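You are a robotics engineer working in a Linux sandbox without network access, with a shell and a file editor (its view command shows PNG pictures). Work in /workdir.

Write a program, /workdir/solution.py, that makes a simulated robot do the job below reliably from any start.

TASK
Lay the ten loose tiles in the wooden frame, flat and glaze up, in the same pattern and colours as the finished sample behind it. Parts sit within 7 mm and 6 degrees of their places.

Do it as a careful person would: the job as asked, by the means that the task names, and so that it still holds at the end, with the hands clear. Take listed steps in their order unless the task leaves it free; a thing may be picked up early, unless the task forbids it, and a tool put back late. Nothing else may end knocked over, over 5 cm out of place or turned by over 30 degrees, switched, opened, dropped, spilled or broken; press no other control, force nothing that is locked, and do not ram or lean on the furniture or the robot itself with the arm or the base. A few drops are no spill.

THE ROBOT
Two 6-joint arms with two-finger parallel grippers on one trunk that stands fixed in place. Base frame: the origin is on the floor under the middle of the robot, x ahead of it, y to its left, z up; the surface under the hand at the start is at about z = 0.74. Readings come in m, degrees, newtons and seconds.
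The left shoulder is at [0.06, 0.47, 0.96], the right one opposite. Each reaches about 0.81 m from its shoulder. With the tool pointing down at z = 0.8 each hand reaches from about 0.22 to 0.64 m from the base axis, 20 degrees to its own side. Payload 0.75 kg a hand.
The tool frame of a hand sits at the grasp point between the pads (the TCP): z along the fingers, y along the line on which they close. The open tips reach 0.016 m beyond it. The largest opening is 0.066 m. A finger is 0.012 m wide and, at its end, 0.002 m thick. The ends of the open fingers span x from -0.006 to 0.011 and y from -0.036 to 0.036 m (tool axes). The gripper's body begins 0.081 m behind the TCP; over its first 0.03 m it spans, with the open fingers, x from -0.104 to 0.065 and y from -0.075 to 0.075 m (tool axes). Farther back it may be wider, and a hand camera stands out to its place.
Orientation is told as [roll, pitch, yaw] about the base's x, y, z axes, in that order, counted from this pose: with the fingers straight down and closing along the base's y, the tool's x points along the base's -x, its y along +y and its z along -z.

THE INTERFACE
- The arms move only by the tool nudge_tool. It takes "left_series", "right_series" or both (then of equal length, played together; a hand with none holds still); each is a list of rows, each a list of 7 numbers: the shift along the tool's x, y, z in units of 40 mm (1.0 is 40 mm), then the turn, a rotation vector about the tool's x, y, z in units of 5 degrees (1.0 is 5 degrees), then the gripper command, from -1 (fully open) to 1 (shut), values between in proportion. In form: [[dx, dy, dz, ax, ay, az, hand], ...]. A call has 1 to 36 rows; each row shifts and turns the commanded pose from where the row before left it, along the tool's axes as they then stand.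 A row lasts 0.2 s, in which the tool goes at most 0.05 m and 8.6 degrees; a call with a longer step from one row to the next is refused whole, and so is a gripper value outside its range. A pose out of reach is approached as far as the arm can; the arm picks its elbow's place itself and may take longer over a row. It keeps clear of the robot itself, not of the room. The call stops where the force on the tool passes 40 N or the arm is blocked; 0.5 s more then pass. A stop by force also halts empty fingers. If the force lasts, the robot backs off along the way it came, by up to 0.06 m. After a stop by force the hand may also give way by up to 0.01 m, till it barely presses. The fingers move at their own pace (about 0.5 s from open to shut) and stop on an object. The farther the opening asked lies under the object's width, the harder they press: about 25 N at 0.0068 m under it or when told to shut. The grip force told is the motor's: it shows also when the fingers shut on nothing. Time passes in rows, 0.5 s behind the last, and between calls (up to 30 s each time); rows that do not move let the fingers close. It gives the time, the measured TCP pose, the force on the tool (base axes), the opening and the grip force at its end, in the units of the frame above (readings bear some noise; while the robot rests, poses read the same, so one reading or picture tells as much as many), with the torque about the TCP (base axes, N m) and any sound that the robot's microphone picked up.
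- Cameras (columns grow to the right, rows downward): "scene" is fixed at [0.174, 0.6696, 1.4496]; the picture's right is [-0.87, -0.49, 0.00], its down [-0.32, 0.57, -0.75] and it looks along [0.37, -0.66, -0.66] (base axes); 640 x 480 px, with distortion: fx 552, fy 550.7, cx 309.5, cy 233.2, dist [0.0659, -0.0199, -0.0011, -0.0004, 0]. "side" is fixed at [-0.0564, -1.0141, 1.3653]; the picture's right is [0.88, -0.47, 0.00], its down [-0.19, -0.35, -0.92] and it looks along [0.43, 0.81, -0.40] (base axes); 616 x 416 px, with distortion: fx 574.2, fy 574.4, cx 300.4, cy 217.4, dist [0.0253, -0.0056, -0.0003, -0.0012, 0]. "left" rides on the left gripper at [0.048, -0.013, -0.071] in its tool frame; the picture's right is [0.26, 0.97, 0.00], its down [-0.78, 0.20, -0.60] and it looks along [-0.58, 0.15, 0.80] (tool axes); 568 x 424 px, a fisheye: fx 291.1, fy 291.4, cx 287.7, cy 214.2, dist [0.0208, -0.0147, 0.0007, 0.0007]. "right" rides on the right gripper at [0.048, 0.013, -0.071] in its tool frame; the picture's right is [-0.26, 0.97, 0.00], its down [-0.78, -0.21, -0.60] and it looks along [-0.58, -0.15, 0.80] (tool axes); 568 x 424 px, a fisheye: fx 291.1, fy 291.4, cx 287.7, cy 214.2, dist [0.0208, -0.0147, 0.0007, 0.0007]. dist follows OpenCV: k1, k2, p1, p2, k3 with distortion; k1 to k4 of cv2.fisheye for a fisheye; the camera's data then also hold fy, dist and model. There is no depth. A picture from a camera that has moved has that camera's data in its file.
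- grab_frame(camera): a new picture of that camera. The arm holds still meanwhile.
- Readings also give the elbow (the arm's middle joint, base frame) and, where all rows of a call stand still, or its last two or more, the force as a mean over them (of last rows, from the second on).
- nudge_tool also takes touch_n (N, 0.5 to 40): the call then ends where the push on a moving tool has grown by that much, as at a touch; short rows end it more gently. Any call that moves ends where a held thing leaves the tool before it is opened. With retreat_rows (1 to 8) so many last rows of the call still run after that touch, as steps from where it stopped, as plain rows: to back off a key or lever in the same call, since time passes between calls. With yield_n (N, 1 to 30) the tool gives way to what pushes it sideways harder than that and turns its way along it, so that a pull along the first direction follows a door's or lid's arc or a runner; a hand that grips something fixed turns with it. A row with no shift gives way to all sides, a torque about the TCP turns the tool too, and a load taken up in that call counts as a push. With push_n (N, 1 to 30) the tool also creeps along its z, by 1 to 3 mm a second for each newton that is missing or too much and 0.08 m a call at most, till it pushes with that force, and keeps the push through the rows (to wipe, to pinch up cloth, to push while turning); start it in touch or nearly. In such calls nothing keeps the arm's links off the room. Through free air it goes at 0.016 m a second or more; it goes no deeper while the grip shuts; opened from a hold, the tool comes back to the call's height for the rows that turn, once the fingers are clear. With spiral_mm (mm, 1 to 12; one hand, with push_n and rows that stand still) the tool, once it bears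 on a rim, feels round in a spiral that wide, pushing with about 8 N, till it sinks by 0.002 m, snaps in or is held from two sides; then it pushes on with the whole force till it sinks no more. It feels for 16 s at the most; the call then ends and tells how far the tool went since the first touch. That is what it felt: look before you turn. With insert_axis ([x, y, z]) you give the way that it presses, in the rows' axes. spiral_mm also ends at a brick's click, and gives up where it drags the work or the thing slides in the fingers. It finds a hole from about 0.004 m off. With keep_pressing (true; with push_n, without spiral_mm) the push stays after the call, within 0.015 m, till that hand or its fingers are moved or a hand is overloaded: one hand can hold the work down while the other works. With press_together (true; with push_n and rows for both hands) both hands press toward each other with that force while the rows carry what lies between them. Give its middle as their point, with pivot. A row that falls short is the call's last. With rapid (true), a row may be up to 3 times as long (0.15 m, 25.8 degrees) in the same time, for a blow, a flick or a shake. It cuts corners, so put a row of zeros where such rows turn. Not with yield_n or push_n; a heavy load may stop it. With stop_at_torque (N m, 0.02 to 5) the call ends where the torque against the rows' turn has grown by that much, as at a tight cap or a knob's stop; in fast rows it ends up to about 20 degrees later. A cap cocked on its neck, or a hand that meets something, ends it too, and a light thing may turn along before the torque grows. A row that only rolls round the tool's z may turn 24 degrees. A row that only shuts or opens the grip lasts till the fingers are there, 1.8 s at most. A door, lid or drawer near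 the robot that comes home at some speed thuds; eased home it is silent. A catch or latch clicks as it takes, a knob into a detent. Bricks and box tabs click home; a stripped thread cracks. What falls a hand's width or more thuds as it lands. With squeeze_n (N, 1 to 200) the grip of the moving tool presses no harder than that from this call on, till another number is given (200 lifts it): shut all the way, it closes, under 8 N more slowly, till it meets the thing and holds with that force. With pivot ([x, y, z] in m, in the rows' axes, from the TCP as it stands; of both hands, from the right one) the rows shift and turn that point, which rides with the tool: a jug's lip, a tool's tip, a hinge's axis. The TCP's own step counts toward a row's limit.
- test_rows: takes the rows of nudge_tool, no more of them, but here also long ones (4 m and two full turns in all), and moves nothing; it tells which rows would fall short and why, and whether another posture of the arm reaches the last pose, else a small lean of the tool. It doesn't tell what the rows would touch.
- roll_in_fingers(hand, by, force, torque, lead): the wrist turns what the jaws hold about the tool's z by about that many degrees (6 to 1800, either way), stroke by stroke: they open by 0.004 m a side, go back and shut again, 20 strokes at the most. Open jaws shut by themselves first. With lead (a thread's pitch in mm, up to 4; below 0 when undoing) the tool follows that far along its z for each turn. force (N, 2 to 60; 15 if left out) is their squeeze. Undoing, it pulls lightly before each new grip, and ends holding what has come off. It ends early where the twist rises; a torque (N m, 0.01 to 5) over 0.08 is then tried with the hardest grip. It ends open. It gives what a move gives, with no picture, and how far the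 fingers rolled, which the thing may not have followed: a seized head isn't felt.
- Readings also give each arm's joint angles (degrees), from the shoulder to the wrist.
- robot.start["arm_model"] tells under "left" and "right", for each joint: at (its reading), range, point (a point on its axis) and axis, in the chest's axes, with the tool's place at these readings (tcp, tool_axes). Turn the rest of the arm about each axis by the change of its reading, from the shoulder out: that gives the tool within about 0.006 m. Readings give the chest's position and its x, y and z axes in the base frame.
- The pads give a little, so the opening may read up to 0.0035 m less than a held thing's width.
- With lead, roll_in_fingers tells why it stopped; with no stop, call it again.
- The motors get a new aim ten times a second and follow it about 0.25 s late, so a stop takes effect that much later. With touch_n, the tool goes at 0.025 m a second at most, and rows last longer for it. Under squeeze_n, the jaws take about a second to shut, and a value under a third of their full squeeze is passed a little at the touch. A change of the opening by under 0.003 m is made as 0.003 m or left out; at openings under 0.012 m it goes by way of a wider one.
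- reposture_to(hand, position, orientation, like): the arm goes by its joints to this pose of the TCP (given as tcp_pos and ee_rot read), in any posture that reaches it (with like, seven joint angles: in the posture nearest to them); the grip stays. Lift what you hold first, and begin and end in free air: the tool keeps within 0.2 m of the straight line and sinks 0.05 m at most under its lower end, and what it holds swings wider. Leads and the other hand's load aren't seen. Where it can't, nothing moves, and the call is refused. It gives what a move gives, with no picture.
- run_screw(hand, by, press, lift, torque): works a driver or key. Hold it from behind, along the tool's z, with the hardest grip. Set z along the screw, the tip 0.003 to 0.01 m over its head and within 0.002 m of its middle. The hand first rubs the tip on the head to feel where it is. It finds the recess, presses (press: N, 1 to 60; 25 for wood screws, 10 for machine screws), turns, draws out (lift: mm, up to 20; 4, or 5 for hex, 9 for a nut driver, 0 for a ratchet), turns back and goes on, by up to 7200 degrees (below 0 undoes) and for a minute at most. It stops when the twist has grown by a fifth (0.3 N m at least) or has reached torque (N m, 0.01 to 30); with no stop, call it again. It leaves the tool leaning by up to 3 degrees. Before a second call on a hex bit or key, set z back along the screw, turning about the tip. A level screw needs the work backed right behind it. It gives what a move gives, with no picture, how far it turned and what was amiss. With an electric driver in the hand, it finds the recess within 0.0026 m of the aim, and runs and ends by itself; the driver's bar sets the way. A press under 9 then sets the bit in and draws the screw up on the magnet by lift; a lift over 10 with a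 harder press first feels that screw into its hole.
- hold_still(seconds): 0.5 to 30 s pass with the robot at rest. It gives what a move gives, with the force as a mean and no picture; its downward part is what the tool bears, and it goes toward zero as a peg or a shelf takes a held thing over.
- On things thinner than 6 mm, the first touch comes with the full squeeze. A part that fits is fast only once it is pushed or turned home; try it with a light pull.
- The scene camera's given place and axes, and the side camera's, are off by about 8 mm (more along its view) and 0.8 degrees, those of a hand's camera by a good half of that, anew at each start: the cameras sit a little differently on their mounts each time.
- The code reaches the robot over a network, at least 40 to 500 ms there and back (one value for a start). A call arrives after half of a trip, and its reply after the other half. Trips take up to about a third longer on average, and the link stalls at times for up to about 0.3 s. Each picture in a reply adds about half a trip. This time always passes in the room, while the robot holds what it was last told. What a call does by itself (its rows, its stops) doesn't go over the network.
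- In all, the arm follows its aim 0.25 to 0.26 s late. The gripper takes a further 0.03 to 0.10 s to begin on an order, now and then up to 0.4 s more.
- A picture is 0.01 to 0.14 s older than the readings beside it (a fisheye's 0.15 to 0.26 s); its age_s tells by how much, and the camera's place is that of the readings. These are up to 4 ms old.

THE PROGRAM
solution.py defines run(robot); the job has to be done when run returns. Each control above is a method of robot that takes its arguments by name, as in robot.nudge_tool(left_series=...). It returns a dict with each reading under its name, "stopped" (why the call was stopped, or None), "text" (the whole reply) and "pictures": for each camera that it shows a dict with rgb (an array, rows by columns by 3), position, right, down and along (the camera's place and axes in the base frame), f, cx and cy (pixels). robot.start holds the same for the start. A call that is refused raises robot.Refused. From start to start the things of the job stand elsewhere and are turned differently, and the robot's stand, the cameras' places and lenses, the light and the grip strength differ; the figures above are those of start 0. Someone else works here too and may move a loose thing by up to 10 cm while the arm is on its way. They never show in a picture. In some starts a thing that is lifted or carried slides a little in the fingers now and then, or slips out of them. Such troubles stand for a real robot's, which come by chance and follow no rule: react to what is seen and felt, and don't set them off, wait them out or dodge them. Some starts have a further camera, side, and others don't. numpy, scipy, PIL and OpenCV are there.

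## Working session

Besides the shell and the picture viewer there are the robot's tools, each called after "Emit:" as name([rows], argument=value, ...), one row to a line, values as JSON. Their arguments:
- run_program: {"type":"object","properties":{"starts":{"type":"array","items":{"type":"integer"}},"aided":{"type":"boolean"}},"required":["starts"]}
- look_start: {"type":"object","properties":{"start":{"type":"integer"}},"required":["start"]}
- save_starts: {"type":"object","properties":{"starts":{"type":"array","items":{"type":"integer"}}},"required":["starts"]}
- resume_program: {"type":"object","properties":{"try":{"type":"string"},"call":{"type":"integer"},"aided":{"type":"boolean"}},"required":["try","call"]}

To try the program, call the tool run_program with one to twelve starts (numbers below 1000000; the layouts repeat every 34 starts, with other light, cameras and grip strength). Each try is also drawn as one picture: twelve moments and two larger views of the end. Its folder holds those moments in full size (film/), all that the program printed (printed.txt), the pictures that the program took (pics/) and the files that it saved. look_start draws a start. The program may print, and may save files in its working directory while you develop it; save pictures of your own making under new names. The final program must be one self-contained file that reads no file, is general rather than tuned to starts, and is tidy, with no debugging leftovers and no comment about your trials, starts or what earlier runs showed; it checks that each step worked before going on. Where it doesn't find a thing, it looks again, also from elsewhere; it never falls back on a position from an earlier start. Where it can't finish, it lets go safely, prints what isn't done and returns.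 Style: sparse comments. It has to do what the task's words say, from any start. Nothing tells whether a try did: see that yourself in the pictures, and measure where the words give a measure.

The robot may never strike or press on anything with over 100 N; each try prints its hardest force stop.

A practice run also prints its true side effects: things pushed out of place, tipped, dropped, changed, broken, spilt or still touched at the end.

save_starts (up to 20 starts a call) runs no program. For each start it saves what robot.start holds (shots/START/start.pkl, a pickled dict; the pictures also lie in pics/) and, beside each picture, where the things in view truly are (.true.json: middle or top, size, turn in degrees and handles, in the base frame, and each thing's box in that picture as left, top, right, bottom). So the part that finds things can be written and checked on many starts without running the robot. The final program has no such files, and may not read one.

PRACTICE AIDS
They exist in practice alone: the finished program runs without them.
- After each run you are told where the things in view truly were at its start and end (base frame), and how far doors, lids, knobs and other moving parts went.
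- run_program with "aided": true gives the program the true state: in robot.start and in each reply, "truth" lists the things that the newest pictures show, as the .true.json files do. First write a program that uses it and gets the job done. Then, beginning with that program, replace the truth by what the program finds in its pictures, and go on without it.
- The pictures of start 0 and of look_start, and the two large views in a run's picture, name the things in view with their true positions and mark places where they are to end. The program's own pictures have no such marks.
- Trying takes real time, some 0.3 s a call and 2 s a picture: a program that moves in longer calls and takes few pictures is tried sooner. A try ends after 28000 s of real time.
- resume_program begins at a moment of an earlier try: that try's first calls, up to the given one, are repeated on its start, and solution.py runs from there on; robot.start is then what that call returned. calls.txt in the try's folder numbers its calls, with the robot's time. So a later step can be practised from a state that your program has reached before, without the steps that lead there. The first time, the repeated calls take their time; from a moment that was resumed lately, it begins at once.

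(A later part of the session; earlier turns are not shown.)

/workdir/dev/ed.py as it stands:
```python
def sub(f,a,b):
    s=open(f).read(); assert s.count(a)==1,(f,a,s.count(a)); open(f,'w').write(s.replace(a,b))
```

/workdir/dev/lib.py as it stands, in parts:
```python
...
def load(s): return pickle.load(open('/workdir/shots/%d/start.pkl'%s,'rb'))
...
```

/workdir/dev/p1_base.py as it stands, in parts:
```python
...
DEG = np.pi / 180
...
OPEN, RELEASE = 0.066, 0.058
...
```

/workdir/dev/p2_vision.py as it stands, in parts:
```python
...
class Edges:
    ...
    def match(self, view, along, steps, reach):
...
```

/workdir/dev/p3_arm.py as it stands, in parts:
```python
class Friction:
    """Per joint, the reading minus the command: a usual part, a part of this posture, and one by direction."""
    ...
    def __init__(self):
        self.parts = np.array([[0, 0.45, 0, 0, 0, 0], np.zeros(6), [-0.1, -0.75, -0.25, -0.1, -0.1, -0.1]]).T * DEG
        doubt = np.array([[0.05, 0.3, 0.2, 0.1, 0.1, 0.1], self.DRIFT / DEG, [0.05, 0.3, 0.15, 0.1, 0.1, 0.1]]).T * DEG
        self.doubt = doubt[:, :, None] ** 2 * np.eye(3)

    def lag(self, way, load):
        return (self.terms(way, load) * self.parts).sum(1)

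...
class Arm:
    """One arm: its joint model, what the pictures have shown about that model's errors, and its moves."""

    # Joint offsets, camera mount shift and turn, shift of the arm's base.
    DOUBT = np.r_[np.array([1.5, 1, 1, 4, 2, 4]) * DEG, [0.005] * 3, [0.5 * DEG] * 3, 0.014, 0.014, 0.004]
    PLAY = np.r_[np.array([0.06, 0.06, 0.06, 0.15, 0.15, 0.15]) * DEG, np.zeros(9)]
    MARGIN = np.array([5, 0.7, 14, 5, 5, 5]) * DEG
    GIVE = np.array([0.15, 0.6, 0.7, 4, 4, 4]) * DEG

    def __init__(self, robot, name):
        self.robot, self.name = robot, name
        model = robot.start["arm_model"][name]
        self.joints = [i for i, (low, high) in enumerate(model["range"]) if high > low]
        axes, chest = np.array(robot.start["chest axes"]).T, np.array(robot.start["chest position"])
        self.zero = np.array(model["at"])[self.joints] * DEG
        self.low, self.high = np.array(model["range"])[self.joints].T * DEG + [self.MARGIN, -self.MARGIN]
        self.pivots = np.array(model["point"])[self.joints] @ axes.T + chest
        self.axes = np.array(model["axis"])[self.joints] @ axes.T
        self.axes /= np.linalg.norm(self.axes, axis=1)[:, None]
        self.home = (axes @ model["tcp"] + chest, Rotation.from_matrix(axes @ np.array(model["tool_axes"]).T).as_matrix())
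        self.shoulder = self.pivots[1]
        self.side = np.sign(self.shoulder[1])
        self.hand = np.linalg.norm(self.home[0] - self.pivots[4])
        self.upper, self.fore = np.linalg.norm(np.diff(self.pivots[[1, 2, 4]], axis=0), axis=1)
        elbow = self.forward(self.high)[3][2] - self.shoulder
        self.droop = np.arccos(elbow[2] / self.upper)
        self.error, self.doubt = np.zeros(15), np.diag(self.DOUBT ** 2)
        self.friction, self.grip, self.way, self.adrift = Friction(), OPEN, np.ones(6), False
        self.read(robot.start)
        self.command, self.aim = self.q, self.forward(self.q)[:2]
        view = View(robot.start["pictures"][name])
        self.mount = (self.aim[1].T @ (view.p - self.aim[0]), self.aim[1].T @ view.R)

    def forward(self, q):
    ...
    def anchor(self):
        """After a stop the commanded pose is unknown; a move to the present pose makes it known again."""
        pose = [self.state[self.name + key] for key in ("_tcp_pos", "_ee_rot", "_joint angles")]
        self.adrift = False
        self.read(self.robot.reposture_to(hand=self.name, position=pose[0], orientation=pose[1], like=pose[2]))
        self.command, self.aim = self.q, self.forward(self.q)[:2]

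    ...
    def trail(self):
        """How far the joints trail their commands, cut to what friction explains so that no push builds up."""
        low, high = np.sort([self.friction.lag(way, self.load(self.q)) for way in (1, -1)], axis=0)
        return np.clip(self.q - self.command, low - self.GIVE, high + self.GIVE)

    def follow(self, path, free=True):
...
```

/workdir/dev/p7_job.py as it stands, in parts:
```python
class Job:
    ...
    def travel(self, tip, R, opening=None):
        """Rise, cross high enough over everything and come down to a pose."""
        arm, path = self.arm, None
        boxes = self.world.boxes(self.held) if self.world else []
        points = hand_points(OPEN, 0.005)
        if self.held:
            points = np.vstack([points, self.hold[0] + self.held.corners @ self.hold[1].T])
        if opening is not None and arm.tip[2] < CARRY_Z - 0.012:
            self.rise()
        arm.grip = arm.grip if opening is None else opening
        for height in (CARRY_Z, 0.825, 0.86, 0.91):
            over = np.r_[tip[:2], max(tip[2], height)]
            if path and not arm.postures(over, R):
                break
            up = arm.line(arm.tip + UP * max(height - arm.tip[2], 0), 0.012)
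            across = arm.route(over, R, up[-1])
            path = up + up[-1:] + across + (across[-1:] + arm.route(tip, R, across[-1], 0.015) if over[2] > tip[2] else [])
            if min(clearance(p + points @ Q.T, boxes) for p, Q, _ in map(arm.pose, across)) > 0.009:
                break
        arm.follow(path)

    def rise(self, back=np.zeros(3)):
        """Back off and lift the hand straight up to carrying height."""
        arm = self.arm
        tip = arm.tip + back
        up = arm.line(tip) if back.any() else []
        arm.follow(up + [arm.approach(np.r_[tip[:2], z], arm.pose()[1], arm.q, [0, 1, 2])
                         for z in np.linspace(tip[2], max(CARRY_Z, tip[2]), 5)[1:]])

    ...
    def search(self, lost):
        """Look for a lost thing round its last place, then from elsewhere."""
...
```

```bash
cd /workdir/dev; cat p5_world.py; cat h1.py; cat lagT.py; cat lib.py
```

```text
class World:
    """What the pictures have shown of the frame, the tiles and the sample."""

    def __init__(self, frame):
        self.frame, self.tiles, self.readings = frame, [], []
        self.board = Body([frame.p[0] + 0.01, frame.p[1], BOARD_Z - BOARD_HALF[2]], frame.yaw, [(np.zeros(3), BOARD_HALF, "wood")])
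        table = (UP * TABLE_Z, np.eye(3), 2 * LEVEL)
        easel = (np.r_[frame.p[:2] + [0.25, 0], SAMPLE_Z], turn([0, -SAMPLE_SLOPE, 0]), np.array([0.18, 0.2, 0.003]))
        self.furniture = [table, easel] + self.board.boxes()

    @property
    def bodies(self):
        return [self.frame] + [tile for tile in self.tiles if tile.found]

    def boxes(self, without=None):
        return self.furniture + [box for body in self.bodies if body is not without for box in body.boxes()]

    def walls(self, without, level):
        """The boxes that stand above that level."""
        return [box for box in self.boxes(without) if box[0][2] + box[2][2] > level + 0.003]

    def level(self, p):
        """Height of what a tile with this middle would lie on."""
        framed = (np.abs(self.frame.local(p)[..., :2]) < FRAME_IN).all(-1)
        return np.where(framed, FLOOR_Z, np.where(self.on_board(p, 0), BOARD_Z, TABLE_Z))

    def on_board(self, p, margin):
        return (np.abs(self.board.local(p)[..., :2]) < BOARD_HALF[:2] + margin).all(-1)

    def lay(self, tile):
        level = self.level(tile.p)
        tile.p, tile.R, tile.flat = tile.p * LEVEL + UP * (level + THICK / 2), about_z(tile.yaw), True
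        tile.carrier = self.frame if level == FLOOR_Z else None

    def refit(self, view, tile, shift=0.007, spin=6 * DEG):
        """Seek a tile near its place, lying flat or else propped on something; keep a pose only if it fits."""
        bodies = self.bodies if tile in self.bodies else self.bodies + [tile]
        before, rating = (tile.p, tile.R, tile.flat), (tile.fit, tile.shown)
        reach = int(np.clip(2.2 * shift * view.f[0] / np.linalg.norm(tile.p - view.p), 6, 60))
        best = 0.0, before, rating
        for flat in (True, False):
            tile.p, tile.R, tile.flat = before
            if flat or tile.flat:
                self.lay(tile)
            if not flat and tile.flat:
                tile.p, tile.flat = tile.p + UP * 0.004, False
            root = flat_root(shift, spin) if flat else np.diag([shift, shift, 0.004, 8 * DEG, 8 * DEG, spin])
            edges = align(view, bodies, [tile], {tile: root}, ((reach, 50 if flat else 150), (max(reach // 4, 4), 10), (3, 1)))
            if edges:
                score = edges.rate(tile)
                if flat:
                    score -= 40 * max(-clearance(tile.place(tile.rim), self.walls(tile, tile.p[2] - THICK / 2)) - 0.003, 0)
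                else:
                    score -= 0.08 + 40 * max(abs(self.support(tile)) - 0.003, 0) + 0.1 * (not self.raised(tile))
                if score > max(best[0], 0.42) and tile.shown >= 3 and tile.fit > 0.3:
                    best = score, (tile.p, tile.R, flat), (tile.fit, tile.shown)
            if best[0] > 0.85:
                break
        (tile.p, tile.R, tile.flat), (tile.fit, tile.shown) = best[1:]
        if tile.flat or not self.raised(tile):
            self.lay(tile)
        return best[0]

    def refit_held(self, view, tile, grip, across):
        """Let a held tile slide and swing between the pads if that fits clearly better; gives the root of its pose covariance."""
        axes = np.array([np.cross(across, tile.R[:, 2]), across, tile.R[:, 2]]).T
        twists = np.block([[axes, np.cross(axes.T, tile.p - grip).T], [np.zeros((3, 3)), axes]])
        still = twists * [0.0012, 0.0007, 0.001, DEG, 1.5 * DEG, DEG]
        moved = twists * [0.003, 0.001, 0.002, DEG, 3.5 * DEG, DEG]
        p, R, options = tile.p, tile.R, []
        changes = itertools.product([moved], np.linspace(-0.012, 0.012, 5), (-6 * DEG, 0, 6 * DEG))
        for root, slide, swing in [(still, 0, 0), *changes]:
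            Q = turn(across * swing)
            tile.p, tile.R = grip + Q @ (p + axes[:, 0] * slide - grip), Q @ R
            edges = align(view, self.bodies, [tile], {tile: root}, ((8 if root is still else 20, 30), (6, 5), (3, 1)))
            options.append(((edges.fit.mean() if edges else 0) - 0.08 * (root is moved) - 5 * abs(slide), tile.p, tile.R))
        _, tile.p, tile.R = max(options, key=lambda option: option[0])
        return still

    def raised(self, tile):
        """Whether a corner of a tile is high enough to rest on a rail or on another tile."""
        return tile.place(tile.corners)[:, 2].max() > self.level(tile.p) + THICK + 0.0048

    def support(self, tile):
        """How far a tile's underside hovers over the things beneath it."""
        return clearance(tile.place(tile.rim * 0.97 - UP * THICK / 2), self.boxes(tile))

    def observe(self, view, root, loose, held=None):
        """Fit the view and all bodies together, those in loose less bound to their places; None if that fails."""
        bodies = self.bodies
        before = [(body.p, body.R) for body in bodies]
        free = {view: root}
        for body in bodies:
            slack = 0.0025 if body in loose else 0.0006
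            spin = slack / (0.2 if body is self.frame else 0.07)
            free[body] = held[1] if held and body is held[0] else flat_root(slack, spin) if body.flat else full_root(slack, spin)
        edges = align(view, bodies, bodies, free, ((12, 1), (5, 1), (3, 1)) if view.fisheye else ((4, 1), (3, 1)))
        for body in bodies:
            body.fit, body.shown = 0.0, 0
            if edges:
                edges.rate(body)
        if edges and edges.fit.mean() > 0.35:
            for tile in bodies[1:]:
                if not (tile.flat or tile.carrier is view or self.raised(tile)):
                    self.lay(tile)
            return edges
        for body, pose in zip(bodies, before):
            body.p, body.R = pose
        return None

    def review(self, view):
        """Seek those bodies anew that should show well and do not; one that is missed twice is lost."""
        for body in self.bodies:
            way = view.p - body.p
            plain = body.shown >= 6 and way[2] > 0.35 * np.linalg.norm(way) and body.carrier is not view
            if plain and body.fit < 0.25 and not (self.refind_frame(view) if body is self.frame else self.refit(view, body)):
                body.missed += 1
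                body.found = body.missed < 2
            elif plain:
                body.missed = 0

    def refind_frame(self, view):
        """Seek the frame round its last place; the tiles in it are taken to have gone with it."""
        seen, frame = frame_in(view, self.frame.p, 0.14), self.frame
        if seen is None or seen.fit < 0.5:
            return False
        Q = seen.R @ frame.R.T
        for tile in self.tiles:
            if tile.carrier is frame:
                tile.p, tile.R = seen.p + Q @ (tile.p - frame.p), Q @ tile.R
        frame.p, frame.R, frame.found, frame.missed = seen.p, seen.R, True, 0
        return True

    def refind_tile(self, view, tile):
        """Seek a lost tile at its last place, and else all over the board."""
        if self.refit(view, tile) > 0.6 and not self.taken(view, tile):
            tile.found, tile.missed = True, 0
        else:
            self.discover(view, np.array([BOARD_Z, FLOOR_Z - 0.005, FLOOR_Z, FLOOR_Z + 0.008]) + THICK, 0)

    def study(self, view):
        """Note the colours of the tiles and of the sample."""
        wood = wood_tone(view, self.bodies, self.frame)
        if wood is not None:
            for tile in self.bodies[1:]:
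                if tile.fit > 0.45:
                    tile.paint(tile_hues(view, self.bodies, tile, wood)[0])
            reading = read_sample(view, self.frame, wood)
            self.readings += [reading] if reading else []

    def discover(self, view, heights, stock):
        """Match the unknown tiles that show with their tops at these heights to lost ones, or add them up to this stock."""
        wood = wood_tone(view, self.bodies, self.frame)
        if wood is None:
            return
        options = []
        for height in heights:
            for score, p, yaw, cells in tile_spots(view, self.board.p, BOARD_HALF[1] + 0.06, height):
                tile = Tile(p - UP * THICK / 2, yaw, "white", cells)
                if not self.on_board(p, 0.02) or self.taken(view, tile):
                    continue
                hues, top = tile_hues(view, self.bodies + [tile], tile, wood)
                tile.paint(hues)
                if top is None or np.linalg.norm(top[1:] - wood[1:]) < 0.1 and top[0] < wood[0] + 0.15:
                    continue
                tile.flat = abs(self.level(p) + THICK - height) < 0.002
                fit = self.refit(view, tile, 0.004, 4 * DEG)
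                if fit > 0.52 and (tile.colour != "white" or top[0] > wood[0] - 0.15):
                    options.append((fit + score + tile.flat, tile))
        for _, tile in sorted(options, key=lambda option: -option[0]):
            if not self.taken(view, tile):
                self.adopt(tile, stock)

    def taken(self, view, tile):
        """Whether a known tile already fills this one's place, or accounts for it in the picture."""
        inner = tile.place(tile.rim * 0.6 + UP * 0.002)
        rays = inner - view.p
        who = cast(view.p, rays / np.linalg.norm(rays, axis=1)[:, None], self.bodies)[1]
        return any((np.abs(other.local(inner)) < other.half + UP * 0.002).all(1).any() or other.fit > 0.4 and (who == i).mean() > 0.7
                   for i, other in enumerate(self.bodies) if i)

    def adopt(self, seen, stock):
        lost = [tile for tile in self.tiles if not tile.found and tile.cells == seen.cells and seen.colour in (tile.colour, "white")]
        if lost:
            tile = min(lost, key=lambda tile: np.linalg.norm(tile.p - seen.p) + (tile.colour != seen.colour))
            tile.p, tile.R, tile.flat, tile.carrier, tile.found, tile.missed = seen.p, seen.R, seen.flat, seen.carrier, True, 0
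        elif len(self.bodies) <= stock:
            self.tiles.append(seen)

    def pattern(self):
        """The slots for the tiles found and in how many cells they differ from the sample; None while anything is missing."""
        tiles = self.bodies[1:]
        if not self.readings or len(tiles) != TILES or sum(tile.cells for tile in tiles) != CELLS ** 2:
            return None
        hues = np.max([hues for hues, _ in self.readings], axis=0)
        slots = best_pattern(hues, np.mean([seams for _, seams in self.readings], axis=0), tiles)
        if slots is None:
            return None
        shown = np.array(COLOURS)[hues.argmax(1)].reshape(CELLS, CELLS)
        return slots, sum(shown[tuple(spot)] != slot.colour for slot in slots for spot in slot.spots)

    def misfit(self, slot):
        """How far a slot's tile lies from its place, and by what angle."""
        tile = slot.tile
        return (np.linalg.norm(self.frame.local(tile.p) - slot.middle),
                abs(wrap(tile.yaw - self.frame.yaw - slot.yaw, tile.period)))

    def seated(self, slot, shift, spin):
        off, turned = self.misfit(slot)
        return slot.tile.found and slot.tile.flat and off < shift and turned < spin
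import sys, time, traceback, pickle
sys.path.insert(0, '/workdir/dev')
from dbg import Rec, overlay, dump, undump
RESUME, CUT = None, 9999
_run = run
def run(robot):
    robot = Rec(robot); L = robot.log; S = {'n': 0, 'job': None}
    def name(t): return 'frame' if isinstance(t, Frame) else '%s%d' % (t.colour[0].upper(), t.cells) + ('#%d' % S['job'].world.tiles.index(t) if t in S['job'].world.tiles else '')
    def loc(t):
        w = S['job'].world
        s = '%s(%.1f,%.1f,%.1f y%.1f t%.1f%s fit%.2f/%d)' % (name(t), *(w.frame.local(t.p) * 1e3), (t.yaw - w.frame.yaw) / DEG, t.tilt / DEG, '' if t.flat else ' PROP', t.fit, t.shown)
        if not t.found: s += 'LOST'
        T = robot.truth or []
        fr = [x for x in T if x['name'] == 'wooden frame']
        if fr: S['fr'] = fr[0]
        c = [x for x in T if x['name'] == ('oblong tile' if getattr(t, 'cells', 0) == 2 else 'square tile')]
        if c and 'fr' in S and t is not w.frame:
            F = Frame(S['fr']['centre'], wrap(S['fr']['yaw'] * DEG, np.pi / 2))
            x = min(c, key=lambda x: np.linalg.norm(F.local(np.array(x['centre'])) - w.frame.local(t.p)))
            d = (F.local(np.array(x['centre'])) - w.frame.local(t.p)) * 1e3
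            s += ' true+(%.1f,%.1f,%.1f y%.1f t%.0f)' % (*d, wrap(x['yaw'] * DEG - F.yaw - t.yaw + w.frame.yaw, t.period) / DEG, x['tilt'])
        return s
    def wrapm(cls, k, before=None, after=None):
        f = getattr(cls, k)
        def g(self, *a, **kw):
            if before: before(self, *a, **kw)
            r = None
            try:
                r = f(self, *a, **kw); return r
            finally:
                if after: after(self, r, *a, **kw)
        setattr(cls, k, g)
    wrapm(Job, '__init__', after=lambda j, r, *a: S.update(job=j))
    def obs(w, e, view, *a, **k):
        S['n'] += 1; S['e'] = e
        overlay(view, e, 'v%03d.jpg' % robot.n)
    wrapm(World, 'observe', after=obs)
    def looked(j, r, *watched, **k):
        e = S.get('e')
        L('  look', j.arm.name[0], 'fit %.2f' % e.fit.mean() if e else 'NOFIT', 'tip', np.round(j.world.frame.local(j.arm.tip) * 1e3, 1), *[loc(t) for t in ([j.held] if j.held else []) + list(watched)])
    def prelook(j, *w, **k): dump((j, w, k), 'l%03d.pkl' % (robot.n + 1), globals())
    def pic(j, v, c):
        with open('p%03d.pkl' % robot.n, 'wb') as f: pickle.dump((robot.last['pictures'][c], robot.truth, S.get('fr')), f)
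    wrapm(Job, 'picture', after=pic)
    wrapm(Job, 'look', before=prelook, after=looked)
    mf = open('moves.txt', 'w')
    def pre(a, path, free=True): S['q0'] = a.q
    def post(a, r, path, free=True):
        r2 = lambda v: np.round(v, 2).tolist()
        print(robot.n, a.name[0], int(free), 'dq', r2((path[-1] - S['q0']) / DEG), 'miss', r2((a.q - path[-1]) / DEG), 'lag', r2((a.q - a.command) / DEG), 'mm', r2((a.tip - a.pose(path[-1])[0]) * 1e3), 'q5 %.0f' % (a.q[4] / DEG), file=mf, flush=True)
    wrapm(Arm, 'follow', before=pre, after=post)
    def mv(j, m):
        R = m.axes if isinstance(m, Push) else m.tile.R @ m.axes
        L('PUSH' if isinstance(m, Push) else 'PICK', m.arm.name, loc(m.tile), 'az%d lean%d' % (bearing(R[:, 2]) / DEG, np.arccos(-R[2, 2]) / DEG), 'cost', m.cost,
          *(['dir%d len%.1f' % (bearing(m.tile.R @ m.way) / DEG, np.linalg.norm(j.world.frame.place(m.end) - m.tile.place(m.contact)) * 1e3), 'at', m.contact * 1e3] if isinstance(m, Push) else ['pt', m.point * 1e3, 'open', m.opening * 1e3]))
    wrapm(Job, 'pick', before=mv); wrapm(Job, 'push', before=mv)
    wrapm(Job, 'set_down', before=lambda j, s: L('SET', str(s), 'slot', s.middle * 1e3, 'hold', j.hold[0] * 1e3, 'gap', j.arm.gap * 1e3), after=lambda j, r, s: L('  misfit', np.array(j.world.misfit(s)) * [1e3, 1 / DEG]))
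    wrapm(Job, 'release_height', after=lambda j, r, l: L('  landing', np.round(j.world.frame.local(l.place) * 1e3, 1), 'lift', r * 1e3, 'cost', l.cost))
    wrapm(Job, 'search', before=lambda j, t: L('SEARCH', loc(t)), after=lambda j, r, t: L('  ->', loc(t)))
    wrapm(Job, 'recover', before=lambda j: L('RECOVER'))
    wrapm(Job, 'inspect', after=lambda j, r: L('INSPECTED', *['\n   %s %s' % (np.round(np.array(j.world.misfit(s)) * [1e3, 1 / DEG], 1), loc(s.tile)) for s in j.plan.slots]))
    def surveyed(j, r):
        L('SURVEY', 'frame', j.world.frame.p * 1e3, j.world.frame.yaw / DEG, 'readings', len(j.world.readings), *['\n   ' + loc(t) + str(np.round(t.hues, 2)) for t in j.world.tiles])
        for a in j.arms: L(a.name, 'err', a.error[:6] / DEG, a.error[6:9] * 1e3, a.error[9:12] / DEG, a.error[12:] * 1e3)
        if j.plan: L(*['\n   %s <- %s' % (s, name(s.tile)) for s in j.plan.slots])
    wrapm(Job, 'survey', after=surveyed)
    wrapm(Job, 'take_stock', after=lambda j, r, v: L('  stock', len(j.world.bodies) - 1, 'readings', len(j.world.readings)))
    def snap(j, slot): dump((j, slot), 's%03d.pkl' % robot.n, globals())
    wrapm(Job, 'advance', before=snap)
    Upset.__init__ = lambda s, *a: (Exception.__init__(s, *a), L('UPSET', *a))[0]
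    Stuck.__init__ = lambda s, *a: (Exception.__init__(s, *a), L('STUCK', *a))[0]
    t0 = time.process_time()
    if RESUME:
        old = undump('/workdir/runs/%s/s%03d.pkl' % RESUME[:2], globals(), robot)[0]; robot.n = RESUME[1]
        def init(j, r): j.__dict__.update(old.__dict__); S['job'] = j
        Job.__init__ = init
    def cut(j, s):
        if robot.n > CUT: raise Stuck('cut')
    wrapm(Job, 'advance', before=cut)
    try:
        _run(robot)
    except Exception:
        L(traceback.format_exc()); print(traceback.format_exc()[-600:])
    L('END cpu', time.process_time() - t0)
    print('calls', robot.n, 'clock', robot.clock)
from lib import *
import re,ast,glob
class Rb: start=load(0)
arms={h:Arm(Rb,h) for h in('left','right')}
for run in sorted(glob.glob('/workdir/runs/017_start*'))[:12]:
    Q={}; anch={'left':9999,'right':9999}
    for l in open(run+'/replies.txt'):
        m=re.match(r"#(\d+) nudge_tool \{'(\w+)_series",l)
        if m: Q[int(m[1])]=np.array(ast.literal_eval(re.search(m[2]+r"_joint angles: (\[.*?\])",l)[1]))[[0,1,3,4,5,6]]*DEG
        m=re.match(r"#(\d+) reposture_to \{'hand': '(\w+)'",l)
        if m: anch[m[2]]=min(anch[m[2]],int(m[1]))
    for h,a in arms.items():
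        X=[];Y=[];W=[]
        for l in open(run+'/moves.txt'):
            m=re.match(r'(\d+) (\w) (\d) dq (\[.*?\]) miss (\[.*?\]) lag (\[.*?\]) mm (\[.*?\])',l)
            if not(m and m[2]==h[0] and m[3]=='1' and int(m[1]) in Q and int(m[1])<anch[h]-2): continue
            q=Q[int(m[1])]; dq=np.array(ast.literal_eval(m[4])); lag=np.array(ast.literal_eval(m[6]))
            if np.abs(dq).max()>12 or abs(q[4])<15*DEG: continue
            p,R,ax,pv=a.forward(q); J=np.vstack([np.cross(ax,[0.55,0,0.8]-pv).T,ax.T]); Ji=np.linalg.inv(J)*([0.001/DEG]*3+[1]*3)
            ld=a.load(q)
            for j in range(3):
                if abs(dq[j])<0.1: continue
                x=np.zeros(10); x[j]=np.sign(dq[j])*(ld if j==1 else 1); x[3]=ld*(j==1); x[4:]=Ji[j]
                X.append(x); Y.append(lag[j]); W.append([5,1.5,1][j])
        X,Y,W=map(np.array,(X,Y,W))
        if len(Y)<40: continue
        out=[]
        for cols in(slice(0,4),slice(0,10)):
            A=X[:,cols]*W[:,None]; n=A.shape[1]; reg=np.diag(np.r_[[0.01]*4,[0.03]*3,[0.3]*3][:n])
            c=np.linalg.lstsq(np.vstack([A,reg]),np.r_[Y*W,np.zeros(n)],rcond=None)[0]; r=Y-X[:,cols]@c
            out.append([np.sqrt((r[W==w]**2).mean()) for w in(5,1.5,1)])
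        print(run[-7:],h[0],len(Y),np.array(out[0]),np.array(out[1]),c[:4],'T',c[4:])
import pickle,json,time,os,sys
for f in('p1_base.py','p2_vision.py','p3_arm.py','p4_find.py','p5_world.py','p6_plan.py','p7_job.py'):
    if os.path.exists('/workdir/dev/'+f): exec(compile(open('/workdir/dev/'+f).read(),f,'exec'))
from dbg import overlay
np.set_printoptions(precision=2,suppress=True,linewidth=200)
COLS=['green','blue','white','white','green','white','green','yellow','blue','yellow']
def load(s): return pickle.load(open('/workdir/shots/%d/start.pkl'%s,'rb'))
def true_world(s):
    best=None
    for c in('scene','side','left','right'):
        f='/workdir/shots/%d/pics/000_%s.true.json'%(s,c)
        if not os.path.exists(f): continue
        T=json.load(open(f))['things']; t=[x for x in T if x['name'] in('oblong tile','square tile')]; fr=[x for x in T if x['name']=='wooden frame']
        if len(t)==10 and fr: return [Tile(x['centre'],x['yaw']*DEG,c,1+(x['size'][0]>0.07)) for x,c in zip(t,COLS)],Frame(fr[0]['centre'],0)
    return None
def restore(path):
    from dbg import undump
    return undump(path,globals(),None)
def restore_old(path):
    d=pickle.load(open(path,'rb')); s=int(path.split('_start')[1].split('/')[0])
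    st=load(s if os.path.exists('/workdir/shots/%d'%s) else 0)
    class Rb: start=st
    job=Job(Rb); fr=Frame(d['frame']['p'],0); fr.R=d['frame']['R']; w=job.world=World(Frame(d['board']['p']-[0.01,0,0],bearing(d['board']['R'][:,0]))); w.frame=fr
    for t in d['tiles']:
        T=Tile(t['p'],0,t['colour'],t['cells']); T.R,T.flat,T.found=t['R'],t['flat'],t['found']; T.carrier=fr if T.flat and w.level(T.p)==FLOOR_Z else None; w.tiles.append(T)
    for a in job.arms:
        a.error,a.q=d['arms'][a.name]['error'],d['arms'][a.name]['q']; a.command=a.q; a.aim=a.forward(a.q)[:2]
        if a.name==d['arm']: job.arm=a
    pl=job.plan=Planner.__new__(Planner); pl.world,pl.arms,pl.arm,pl.rng,pl.slots=w,job.arms,job.arm,np.random.default_rng(0),[]
    for x in d['slots']:
        S=Slot(x['cells'],x['colour']); S.tile,S.done,S.tries,S.widened=w.tiles[x['tile']],x['done'],x['tries'],x['widened']; pl.slots.append(S)
    return job,pl.slots[d['slot']]
```

```bash
cd /workdir/dev; cat > lagT2.py <<'E'
from lib import *
import re,ast,glob,sys
class Rb: start=load(0)
arms={h:Arm(Rb,h) for h in('left','right')}
rows=[]
for run in sorted(glob.glob('/workdir/runs/%s_start*'%sys.argv[1]))[:12]:
    s=int(run.split('start')[1]); st=load(s)
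    Q={}; anch={'left':9999,'right':9999}
    for l in open(run+'/replies.txt'):
        m=re.match(r"#(\d+) nudge_tool \{'(\w+)_series",l)
        if m: Q[int(m[1])]=np.array(ast.literal_eval(re.search(m[2]+r"_joint angles: (\[.*?\])",l)[1]))[[0,1,3,4,5,6]]*DEG
        m=re.match(r"#(\d+) reposture_to \{'hand': '(\w+)'",l)
        if m and int(m[1])>6: anch[m[2]]=min(anch[m[2]],int(m[1]))
    for h,a in arms.items():
        X=[];Y=[];W=[]
        for l in open(run+'/moves.txt'):
            m=re.match(r'(\d+) (\w) (\d) dq (\[.*?\]) miss (\[.*?\]) lag (\[.*?\]) mm (\[.*?\])',l)
            if not(m and m[2]==h[0] and m[3]=='1' and int(m[1]) in Q and int(m[1])<anch[h]-2): continue
            q=Q[int(m[1])]; dq=np.array(ast.literal_eval(m[4])); lag=np.array(ast.literal_eval(m[6]))
            if np.abs(dq).max()>12 or abs(q[4])<15*DEG: continue
            p,R,ax,pv=a.forward(q); J=np.vstack([np.cross(ax,np.array(st[h+'_tcp_pos'])-pv).T,ax.T]); Ji=np.linalg.inv(J)*([0.001/DEG]*3+[1]*3)
            ld=a.load(q)
            for j in range(6):
                if abs(dq[j])<(0.1 if j<3 else 0.7): continue
                x=np.zeros(13); x[j]=np.sign(dq[j])*(ld if j==1 else 1); x[6]=ld*(j==1); x[7:]=Ji[j]
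                X.append(x); Y.append(lag[j]); W.append([5,1.5,1,.7,.7,.7][j])
        X,Y,W=map(np.array,(X,Y,W))
        if len(Y)<40: continue
        A=X*W[:,None]; reg=np.diag(np.r_[[0.01]*7,[0.1]*3,[0.3]*3])
        c=np.linalg.lstsq(np.vstack([A,reg]),np.r_[Y*W,np.zeros(13)],rcond=None)[0]; r=Y-X@c
        print(run[-7:],h[0],len(Y),np.array([np.sqrt((r[W==w]**2).mean()) for w in(5,1.5,1,.7)]),c[:7],'T',c[7:],st[h+'_ee_rot'])
        rows.append(np.r_[c[10:],st[h+'_ee_rot']])
print(np.corrcoef(np.array(rows).T)[:3,3:])
E
python3 lagT2.py 017
```

```text
start12 l 143 [0.06 0.2  0.27 0.28] [-0.11 -1.01 -0.34 -0.66 -0.58 -0.47  1.61] T [-0.57 -0.35  6.84 -1.   -0.78  0.14] [0.7, 0.5, -0.2]
start12 r 137 [0.09 0.25 0.37 0.31] [-0.11 -0.92 -0.45 -0.27 -0.27 -0.19  1.15] T [ 0.35 -0.26  4.08  0.63 -0.17 -0.04] [-0.8, 0.5, 0.2]
start15 l 159 [0.07 0.2  0.4  0.32] [-0.13 -0.97 -0.4  -0.25 -0.22 -0.04  1.38] T [ 1.17 -2.13  4.7  -0.17 -0.63  0.15] [0.7, 0.7, -0.4]
start15 r 131 [0.09 0.14 0.3  0.28] [-0.18 -0.93 -0.29 -0.62 -0.46 -0.44  1.45] T [ 0.5  -1.07  5.84  0.77 -1.01 -0.07] [-0.5, 0.6, 0.3]
start17 l 126 [0.1  0.21 0.36 0.31] [-0.14 -1.01 -0.37 -0.07 -0.08  0.04  1.47] T [ 0.23  0.12  7.14 -0.65 -0.39  0.01] [0.8, 0.6, -0.3]
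start17 r 130 [0.12 0.26 0.31 0.42] [-0.15 -0.91 -0.33 -0.33 -0.25 -0.13  1.5 ] T [ 0.87 -0.17  7.43  0.67 -0.76  0.13] [-0.6, 0.6, 0.2]
start18 l 185 [0.09 0.24 0.39 0.31] [-0.18 -1.07 -0.43 -0.05 -0.13  0.13  1.34] T [ 1.36  0.04  7.94 -0.72 -0.1   0.23] [0.8, 0.5, -0.3]
start18 r 117 [0.1  0.23 0.35 0.39] [-0.06 -0.94 -0.36 -1.07 -0.7  -0.84  2.21] T [-0.25 -2.04  9.58  0.86 -1.75  0.06] [-0.4, 0.8, 0.1]
start19 l 150 [0.1  0.27 0.29 0.27] [-0.15 -0.88 -0.36 -0.38 -0.27 -0.1   1.58] T [-0.98 -0.57 10.04 -0.93 -0.61 -0.15] [0.7, 0.5, -0.2]
start19 r 100 [0.07 0.23 0.42 0.39] [-0.12 -0.96 -0.38 -0.39 -0.5  -0.44  1.37] T [ 1.03  1.32  6.46  0.63 -0.73 -0.1 ] [-0.6, 0.5, 0.2]
start20 l 198 [0.09 0.27 0.54 0.32] [-0.16 -0.97 -0.31 -0.33 -0.36 -0.29  1.65] T [-0.11  0.22  8.29 -0.62 -0.6  -0.32] [0.6, 0.7, -0.2]
start20 r 125 [0.07 0.17 0.31 0.27] [-0.1  -0.97 -0.46 -0.53 -0.31 -0.41  1.55] T [ 0.06  0.95  6.9   0.79 -0.58  0.16] [-0.7, 0.6, 0.2]
start21 l 177 [0.09 0.14 0.25 0.26] [-0.13 -1.04 -0.44 -0.32 -0.36 -0.12  1.38] T [-0.84  1.19  7.18 -0.75 -0.22  0.04] [0.7, 0.5, -0.2]
start21 r 134 [0.11 0.2  0.34 0.33] [-0.11 -1.   -0.32 -0.31 -0.26 -0.26  1.42] T [ 0.81 -0.75  5.92  0.75 -0.38  0.03] [-0.7, 0.5, 0.2]
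start22 l 231 [0.09 0.19 0.28 0.27] [-0.22 -0.92 -0.27 -0.14 -0.2  -0.03  1.24] T [ 0.84  0.13  6.01 -0.7  -0.16 -0.02] [0.8, 0.5, -0.2]
start22 r 115 [0.06 0.26 0.29 0.24] [-0.15 -0.9  -0.32 -0.26 -0.3  -0.04  1.06] T [ 0.85  0.04  3.39  0.29 -0.3  -0.16] [-0.5, 0.6, 0.2]
start23 l 196 [0.09 0.22 0.41 0.34] [-0.17 -0.96 -0.26 -0.37 -0.21 -0.24  1.27] T [ 1.06 -0.92  6.06 -0.55 -0.28  0.03] [0.7, 0.6, -0.3]
start23 r 170 [0.11 0.3  0.44 0.35] [-0.14 -1.02 -0.33  0.14 -0.19  0.3   0.67] T [ 0.    0.89  2.35 -0.15  0.51  0.05] [-0.4, 0.6, 0.1]
start25 l 41 [0.09 0.19 0.33 0.45] [-0.2  -0.97 -0.27 -0.71 -0.17 -0.6   0.65] T [-0.12  0.55 -0.48  0.29 -0.12 -0.53] [0.8, 0.5, -0.1]
start26 l 219 [0.11 0.17 0.35 0.34] [-0.13 -0.97 -0.42 -0.51 -0.18 -0.25  1.34] T [-0.77 -1.08  6.35 -0.65 -0.17 -0.11] [0.7, 0.6, -0.2]
start26 r 91 [0.08 0.17 0.32 0.43] [-0.17 -1.   -0.31 -0.13 -0.25 -0.07  1.44] T [ 1.44  0.59  5.36  0.45 -0.44 -0.1 ] [-0.6, 0.6, 0.2]
[[-0.88  0.23  0.86]
 [ 0.21 -0.51 -0.21]
 [-0.13  0.08 -0.06]]
```

```bash
cd /workdir/dev; mkdir -p v17; cp p*.py v17/; cat ed.py; cat > /tmp/e1.py <<'E'
import sys; sys.path.insert(0,'/workdir/dev')
from ed import sub
sub('p3_arm.py','''    GIVE = np.array([0.15, 0.6, 0.7, 4, 4, 4]) * DEG
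''','''    GIVE = 0.15 * DEG
''')
sub('p3_arm.py','''        """How far the joints trail their commands, cut to what friction explains so that no push builds up."""
        low, high = np.sort([self.friction.lag(way, self.load(self.q)) for way in (1, -1)], axis=0)
        return np.clip(self.q - self.command, low - self.GIVE, high + self.GIVE)
''','''        """How far the joints trail their commands; the stiff first one by no more than its friction, so that no push builds up."""
        lag = self.q - self.command
        lag[0] = np.clip(lag[0], self.friction.lag(1, 1)[0] - self.GIVE, self.friction.lag(-1, 1)[0] + self.GIVE)
        return lag
''')
sub('p3_arm.py','''        self.parts = np.array([[0, 0.45, 0, 0, 0, 0], np.zeros(6), [-0.1, -0.75, -0.25, -0.1, -0.1, -0.1]]).T * DEG
        doubt = np.array([[0.05, 0.3, 0.2, 0.1, 0.1, 0.1], self.DRIFT / DEG, [0.05, 0.3, 0.15, 0.1, 0.1, 0.1]]).T * DEG''',
'''        self.parts = np.array([[0, 1.3, 0, 0, 0, 0], np.zeros(6), [-0.13, -0.9, -0.33, -0.25, -0.2, -0.2]]).T * DEG
        doubt = np.array([[0.05, 0.3, 0.2, 0.1, 0.1, 0.1], self.DRIFT / DEG, [0.04, 0.15, 0.1, 0.1, 0.1, 0.1]]).T * DEG''')
sub('p3_arm.py','Friction(), OPEN, np.ones(6), False','Friction(), OPEN, np.ones(6), True')
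sub('p3_arm.py','"""After a stop the commanded pose is unknown;','"""At the start and after a stop the commanded pose is unknown;')
sub('p7_job.py','''        arm, path = self.arm, None
''','''        arm, path = self.arm, None
        if arm.adrift:
            arm.anchor()
''')
sub('p7_job.py','''        self.rise()
        if arm.adrift:
            arm.anchor()
''','''        self.rise()
''')
E
python3 /tmp/e1.py; echo "CUT = 260" > o.py; ./b.sh h1.py o.py; cat dbg.py
```

```text
def sub(f,a,b):
    s=open(f).read(); assert s.count(a)==1,(f,a,s.count(a)); open(f,'w').write(s.replace(a,b))
import numpy as np, cv2, pickle
class Rec:
    """logs calls"""
    def __init__(s,robot): s._r=robot; s.start=robot.start; s.Refused=robot.Refused; s.truth=robot.start.get('truth'); s.f=open('log.txt','w'); s.n=0; s.clock=0; s.g=open('replies.txt','w')
    def __getattr__(s,k):
        if k.startswith('__'): raise AttributeError(k)
        fn=getattr(s._r,k)
        def call(**a):
            r=s.last=fn(**a); s.n+=1
            print('#%d'%s.n,k,{x:(len(y) if 'series' in x else y) for x,y in a.items()},'' if k=='grab_frame' else r.get('text','').replace('\n',' | '),file=s.g,flush=True)
            if r.get('truth'): s.truth=r['truth']
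            if r.get('clock'): s.clock=r['clock']
            if r.get('stopped'): s.log('STOP',r['stopped'])
            for l in r.get('text','').split('\n'):
                if 'sound' in l.lower() or 'heard' in l.lower(): s.log('SOUND',l)
            return r
        return call
    def __getstate__(s): return {}
    def log(s,*a):
        print('[%d %.0fs]'%(s.n,s.clock),*[np.round(x.astype(float),1 if np.abs(x).max()>30 else 2).tolist() if isinstance(x,np.ndarray) else (round(float(x),2) if isinstance(x,(float,np.floating)) else x) for x in a],file=s.f,flush=True)
def overlay(view,e,name,k=1):
    im=cv2.resize(view.rgb.astype(np.uint8),None,fx=k,fy=k,interpolation=cv2.INTER_CUBIC)
    if e is not None and e.count:
        for p,f in zip(e.px,e.fit):
            cv2.circle(im,tuple(int(round(v*8)) for v in((p+.5)*k-.5)),10,(0,255,0) if f>0.3 else(255,0,0),-1,cv2.LINE_AA,3)
    if name: cv2.imwrite(name,im[:,:,::-1],[cv2.IMWRITE_JPEG_QUALITY,85])
    return im

def dump(obj,path,G):
    class P(pickle.Pickler):
        def persistent_id(s,o):
            if isinstance(o,type) and o.__name__ in('Job','World','Planner','Arm','Friction','Body','Tile','Frame','Slot','View'): return o.__name__
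            if isinstance(o,Rec): return 'robot'
            if isinstance(o,G['View']): return 'none'
            if isinstance(o,dict) and 'pictures' in o and o['pictures']: return ('state',{k:v for k,v in o.items() if k!='pictures'})
    with open(path,'wb') as f: P(f).dump(obj)
def undump(path,G,robot):
    class U(pickle.Unpickler):
        def persistent_load(s,k): return k[1] if isinstance(k,tuple) else robot if k=='robot' else None if k=='none' else G[k]
    return U(open(path,'rb')).load()
```

Emit:
run_program(starts=[27,28], aided=true)

```text
start 27: the program ran to its end; ended at 372 s after 271 calls; force stops 0; side effects: none; picture: runs/018_start27/film.png
truly, at the start (base frame, m): oblong tile middle [0.465, 0.245, 0.757], turned -87.0 degrees; square tile middle [0.5, 0.36, 0.757], turned -85.0 degrees; oblong tile middle [0.55, -0.225, 0.757], turned -92.0 degrees; oblong tile middle [0.635, 0.245, 0.757], turned -93.0 degrees; oblong tile middle [0.635, -0.225, 0.757], turned -88.0 degrees; oblong tile middle [0.465, -0.225, 0.757], turned -86.0 degrees; oblong tile middle [0.55, 0.245, 0.757], turned -91.0 degrees; square tile middle [0.595, 0.36, 0.757], turned -94.0 degrees; square tile middle [0.604, -0.343, 0.757], turned -179.0 degrees; square tile middle [0.493, -0.327, 0.757], turned -165.0 degrees; wooden frame middle [0.545, 0.01, 0.761], turned -90.0 degrees; tile kit board middle [0.555, 0.01, 0.746], turned -90.0 degrees
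truly, at the end (base frame, m): oblong tile middle [0.465, 0.245, 0.757], turned -87.0 degrees; square tile middle [0.5, 0.36, 0.757], turned -85.0 degrees; oblong tile middle [0.596, 0.037, 0.769], turned 1.0 degrees; oblong tile middle [0.547, 0.088, 0.769], turned 1.0 degrees; oblong tile middle [0.571, -0.043, 0.769], turned -90.0 degrees; oblong tile middle [0.465, -0.225, 0.757], turned -86.0 degrees; oblong tile middle [0.55, 0.245, 0.757], turned -91.0 degrees; square tile middle [0.623, 0.088, 0.769], turned -89.0 degrees; square tile middle [0.623, -0.013, 0.769], turned -180.0 degrees; square tile middle [0.622, -0.068, 0.769], turned -180.0 degrees
Stopped, as cut. Not laid: the green tile at row 3, column 2; the green tile at row 4, column 1; the blue tile at row 4, column 3; the white tile at row 3, column 4.
calls 271 clock 372.0

start 28: the program ran to its end; ended at 382 s after 272 calls; force stops 0; side effects: none; picture: runs/018_start28/film.png
truly, at the start (base frame, m): oblong tile middle [0.465, 0.195, 0.757], turned -87.0 degrees; square tile middle [0.5, 0.31, 0.757], turned -85.0 degrees; oblong tile middle [0.55, -0.275, 0.757], turned -92.0 degrees; oblong tile middle [0.635, 0.195, 0.757], turned -93.0 degrees; oblong tile middle [0.635, -0.275, 0.757], turned -88.0 degrees; oblong tile middle [0.465, -0.275, 0.757], turned -86.0 degrees; oblong tile middle [0.55, 0.195, 0.757], turned -91.0 degrees; square tile middle [0.595, 0.31, 0.757], turned -94.0 degrees; square tile middle [0.595, -0.39, 0.757], turned -87.0 degrees; square tile middle [0.5, -0.39, 0.757], turned -96.0 degrees; wooden frame middle [0.545, -0.04, 0.761], turned -90.0 degrees; tile kit board middle [0.555, -0.04, 0.746], turned -90.0 degrees
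truly, at the end (base frame, m): oblong tile middle [0.465, 0.195, 0.757], turned -87.0 degrees; square tile middle [0.5, 0.31, 0.757], turned -85.0 degrees; oblong tile middle [0.598, -0.019, 0.769], turned 179.0 degrees; oblong tile middle [0.631, 0.195, 0.757], turned -89.0 degrees; oblong tile middle [0.573, -0.094, 0.769], turned -91.0 degrees; oblong tile middle [0.491, -0.12, 0.769], turned -1.0 degrees; oblong tile middle [0.521, -0.043, 0.769], turned -91.0 degrees; square tile middle [0.624, 0.035, 0.769], turned -89.0 degrees; square tile middle [0.623, -0.071, 0.769], turned -91.0 degrees; square tile middle [0.623, -0.121, 0.769], turned -91.0 degrees
Stopped, as cut. Not laid: the white tile at row 2, column 1; the blue tile at row 4, column 3; the green tile at row 4, column 1.
calls 272 clock 382.4
```

```bash
cd /workdir/dev; python3 lagT2.py 018 2>&1 | head; grep -n reposture ../runs/018_start27/replies.txt | cut -c1-700; sed -n 1,3p ../runs/018_start27/replies.txt | cut -c1-900; cat ev.py; python3 ev.py 018
```

```text
start27 l 71 [0.07 0.16 0.3  0.2 ] [-0.17 -1.05 -0.3  -0.11 -0.09  0.13  1.47] T [-0.73  0.84  1.77  0.11  0.24 -0.28] [0.8, 0.6, -0.4]
start27 r 125 [0.09 0.15 0.41 0.3 ] [-0.16 -0.94 -0.34 -0.78 -0.51 -0.6   2.19] T [-0.54 -1.1   1.12  0.29 -0.53 -0.04] [1.2, 1.1, -0.2]
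start28 l 68 [0.08 0.15 0.32 0.24] [-0.12 -0.95 -0.26 -0.32 -0.32 -0.03  1.27] T [-0.09 -0.9   0.81  0.05  0.14  0.25] [0.8, 0.6, -0.3]
start28 r 114 [0.07 0.22 0.36 0.21] [-0.16 -0.95 -0.43 -0.64 -0.42 -0.46  1.99] T [-2.02 -0.12  3.18  0.31 -0.42  0.08] [-0.6, 0.7, 0.2]
[[-0.41  0.67  0.76]
 [ 0.26 -0.79 -0.71]
 [-0.23 -0.08  0.35]]
1:#1 reposture_to {'hand': 'left', 'position': [0.2781, 0.0773, 1.0781], 'orientation': [0.8, 0.6, -0.4], 'like': [60.9, 19.9, 0.0, 59.4, 0.2, 101.7, 60.5]} clock: 0.9 | left_tcp_pos: [0.278, 0.0772, 1.0752] | left_ee_rot: [1.2, 0.8, -0.4] | left_ft_force: [-0.6, 0.6, 0.2] | left_torque: [-0.1, -0.08, 0.01] | left_finger_gap: 0.0659 | left_finger_force: 0.0 | left_joint angles: [60.9, 20.1, 0.0, 59.6, 0.2, 101.7, 60.5] | left_elbow: [0.1368, 0.3307, 1.2212] | right_tcp_pos: [0.3032, -0.74, 1.0752] | right_ee_rot: [1.2, 1.1, -0.2] | right_ft_force: [1.6, -1.0, 1.7] | right_torque: [0.05, 0.04, 0.02] | right_finger_gap: 0.0659 | right_finger_force: 0.0 | right_joint angles: [-48.0, 2.0, 0.0, 8
3:#3 reposture_to {'hand': 'right', 'position': [0.3032, -0.74, 1.0752], 'orientation': [1.2, 1.1, -0.2], 'like': [-48.0, 2.0, 0.0, 84.8, -0.1, 95.0, -47.9]} clock: 6.2 | left_tcp_pos: [0.2591, 0.4504, 0.996] | left_ee_rot: [-0.1, -0.1, -0.1] | left_ft_force: [5.0, -0.1, 1.7] | left_torque: [0.0, 0.17, 0.01] | left_finger_gap: 0.0659 | left_finger_force: 0.0 | left_joint angles: [5.5, -29.3, 0.0, 129.9, 0.1, 79.3, 5.3] | left_elbow: [-0.0349, 0.479, 1.251] | right_tcp_pos: [0.3031, -0.7403, 1.0737] | right_ee_rot: [1.3, 1.3, -0.2] | right_ft_force: [0.7, 0.7, 2.3] | right_torque: [-0.07, 0.03, 0.01] | right_finger_gap: 0.0659 | right_finger_force: 0.0 | right_joint angles: [-48.0, 2.1, 0.0, 
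#1 reposture_to {'hand': 'left', 'position': [0.2781, 0.0773, 1.0781], 'orientation': [0.8, 0.6, -0.4], 'like': [60.9, 19.9, 0.0, 59.4, 0.2, 101.7, 60.5]} clock: 0.9 | left_tcp_pos: [0.278, 0.0772, 1.0752] | left_ee_rot: [1.2, 0.8, -0.4] | left_ft_force: [-0.6, 0.6, 0.2] | left_torque: [-0.1, -0.08, 0.01] | left_finger_gap: 0.0659 | left_finger_force: 0.0 | left_joint angles: [60.9, 20.1, 0.0, 59.6, 0.2, 101.7, 60.5] | left_elbow: [0.1368, 0.3307, 1.2212] | right_tcp_pos: [0.3032, -0.74, 1.0752] | right_ee_rot: [1.2, 1.1, -0.2] | right_ft_force: [1.6, -1.0, 1.7] | right_torque: [0.05, 0.04, 0.02] | right_finger_gap: 0.0659 | right_finger_force: 0.0 | right_joint angles: [-48.0, 2.0, 0.0, 84.8, -0.1, 94.9, -47.8] | right_elbow: [0.1071, -0.5219, 1.2579] | chest position: [-0.0002, -0.0, 0.9601] | chest axes: [[1.0, 0.0, 0.0], [0.0, 1.0, 0.0], [0.0, 0.0, 1.0]]
#2 nudge_tool {'left_series': 19} clock: 5.4 | left_tcp_pos: [0.2592, 0.4504, 0.9962] | left_ee_rot: [-0.1, -0.2, -0.1] | left_ft_force: [4.5, -2.1, 2.1] | left_torque: [0.0, 0.16, -0.04] | left_finger_gap: 0.0659 | left_finger_force: 0.0 | left_joint angles: [5.5, -29.3, 0.0, 129.9, 0.1, 79.3, 5.3] | left_elbow: [-0.0349, 0.479, 1.251] | right_tcp_pos: [0.3031, -0.7399, 1.075] | right_ee_rot: [1.2, 1.1, -0.2] | right_ft_force: [1.1, -0.9, 1.3] | right_torque: [0.04, 0.06, 0.03] | right_finger_gap: 0.0659 | right_finger_force: 0.0 | right_joint angles: [-48.0, 1.9, 0.0, 84.8, -0.1, 94.9, -47.8] | right_elbow: [0.1071, -0.5219, 1.2579] | left joints allow a turn about the tool's z of: [180.0, -170.0] | chest position: [-0.0002, -0.0, 0.9601] | chest axes: [[1.0, 0.0, 0.0], [0.0, 1.0, 0.0], [0.0, 0.0, 1.0]]
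#3 reposture_to {'hand': 'right', 'position': [0.3032, -0.74, 1.0752], 'orientation': [1.2, 1.1, -0.2], 'like': [-48.0, 2.0, 0.0, 84.8, -0.1, 95.0, -47.9]} clock: 6.2 | left_tcp_pos: [0.2591, 0.4504, 0.996] | left_ee_rot: [-0.1, -0.1, -0.1] | left_ft_force: [5.0, -0.1, 1.7] | left_torque: [0.0, 0.17, 0.01] | left_finger_gap: 0.0659 | left_finger_force: 0.0 | left_joint angles: [5.5, -29.3, 0.0, 129.9, 0.1, 79.3, 5.3] | left_elbow: [-0.0349, 0.479, 1.251] | right_tcp_pos: [0.3031, -0.7403, 1.0737] | right_ee_rot: [1.3, 1.3, -0.2] | right_ft_force: [0.7, 0.7, 2.3] | right_torque: [-0.07, 0.03, 0.01] | right_finger_gap: 0.0659 | right_finger_force: 0.0 | right_joint angles: [-48.0, 2.1, 0.0, 84.9, -0.1, 94.9, -47.9] | right_elbow: [0.1071, -0.5219, 1.2579] | chest position: [-0.0002, -0.0, 0.9601] | chest axes: [[1.0, 0.0, 0.0], [0.0, 1.0, 0.0], [0.0, 0.0, 1.0]]
"""summary of runs: ev.py 016"""
import sys,glob,re,pickle,os,numpy as np
for run in sorted(glob.glob('/workdir/runs/%s_start*'%sys.argv[1]),key=lambda r:int(r.split('start')[-1])):
    L=open(run+'/log.txt').read().split('\n')
    c=lambda k:sum(k in l for l in L)
    ups={}
    for l in L:
        if 'UPSET' in l: k=l.split('UPSET ')[1][:60]; k=re.sub(r'stopped in row \d+ \(\w+ hand\): ','',l.split('UPSET ')[1])[:28]; ups[k]=ups.get(k,0)+1
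    fr=[]
    for f in sorted(glob.glob(run+'/p*.pkl'),key=lambda f:int(os.path.basename(f)[1:-4]))[::-1]:
        T=pickle.load(open(f,'rb'))[2]
        if T: fr=T; break
    print(run.split('/')[-1],'pick',c('PICK'),'push',c('PUSH'),'search',c('SEARCH'),'insp',c('INSPECTED'),'nofit',c('NOFIT'),'frame',fr and (fr['centre'][:2],fr['yaw']),ups)
018_start27 pick 7 push 3 search 0 insp 0 nofit 0 frame ([0.545, 0.01], -90.0) {}
018_start28 pick 7 push 5 search 0 insp 0 nofit 0 frame ([0.545, -0.042], -91.0) {}
```

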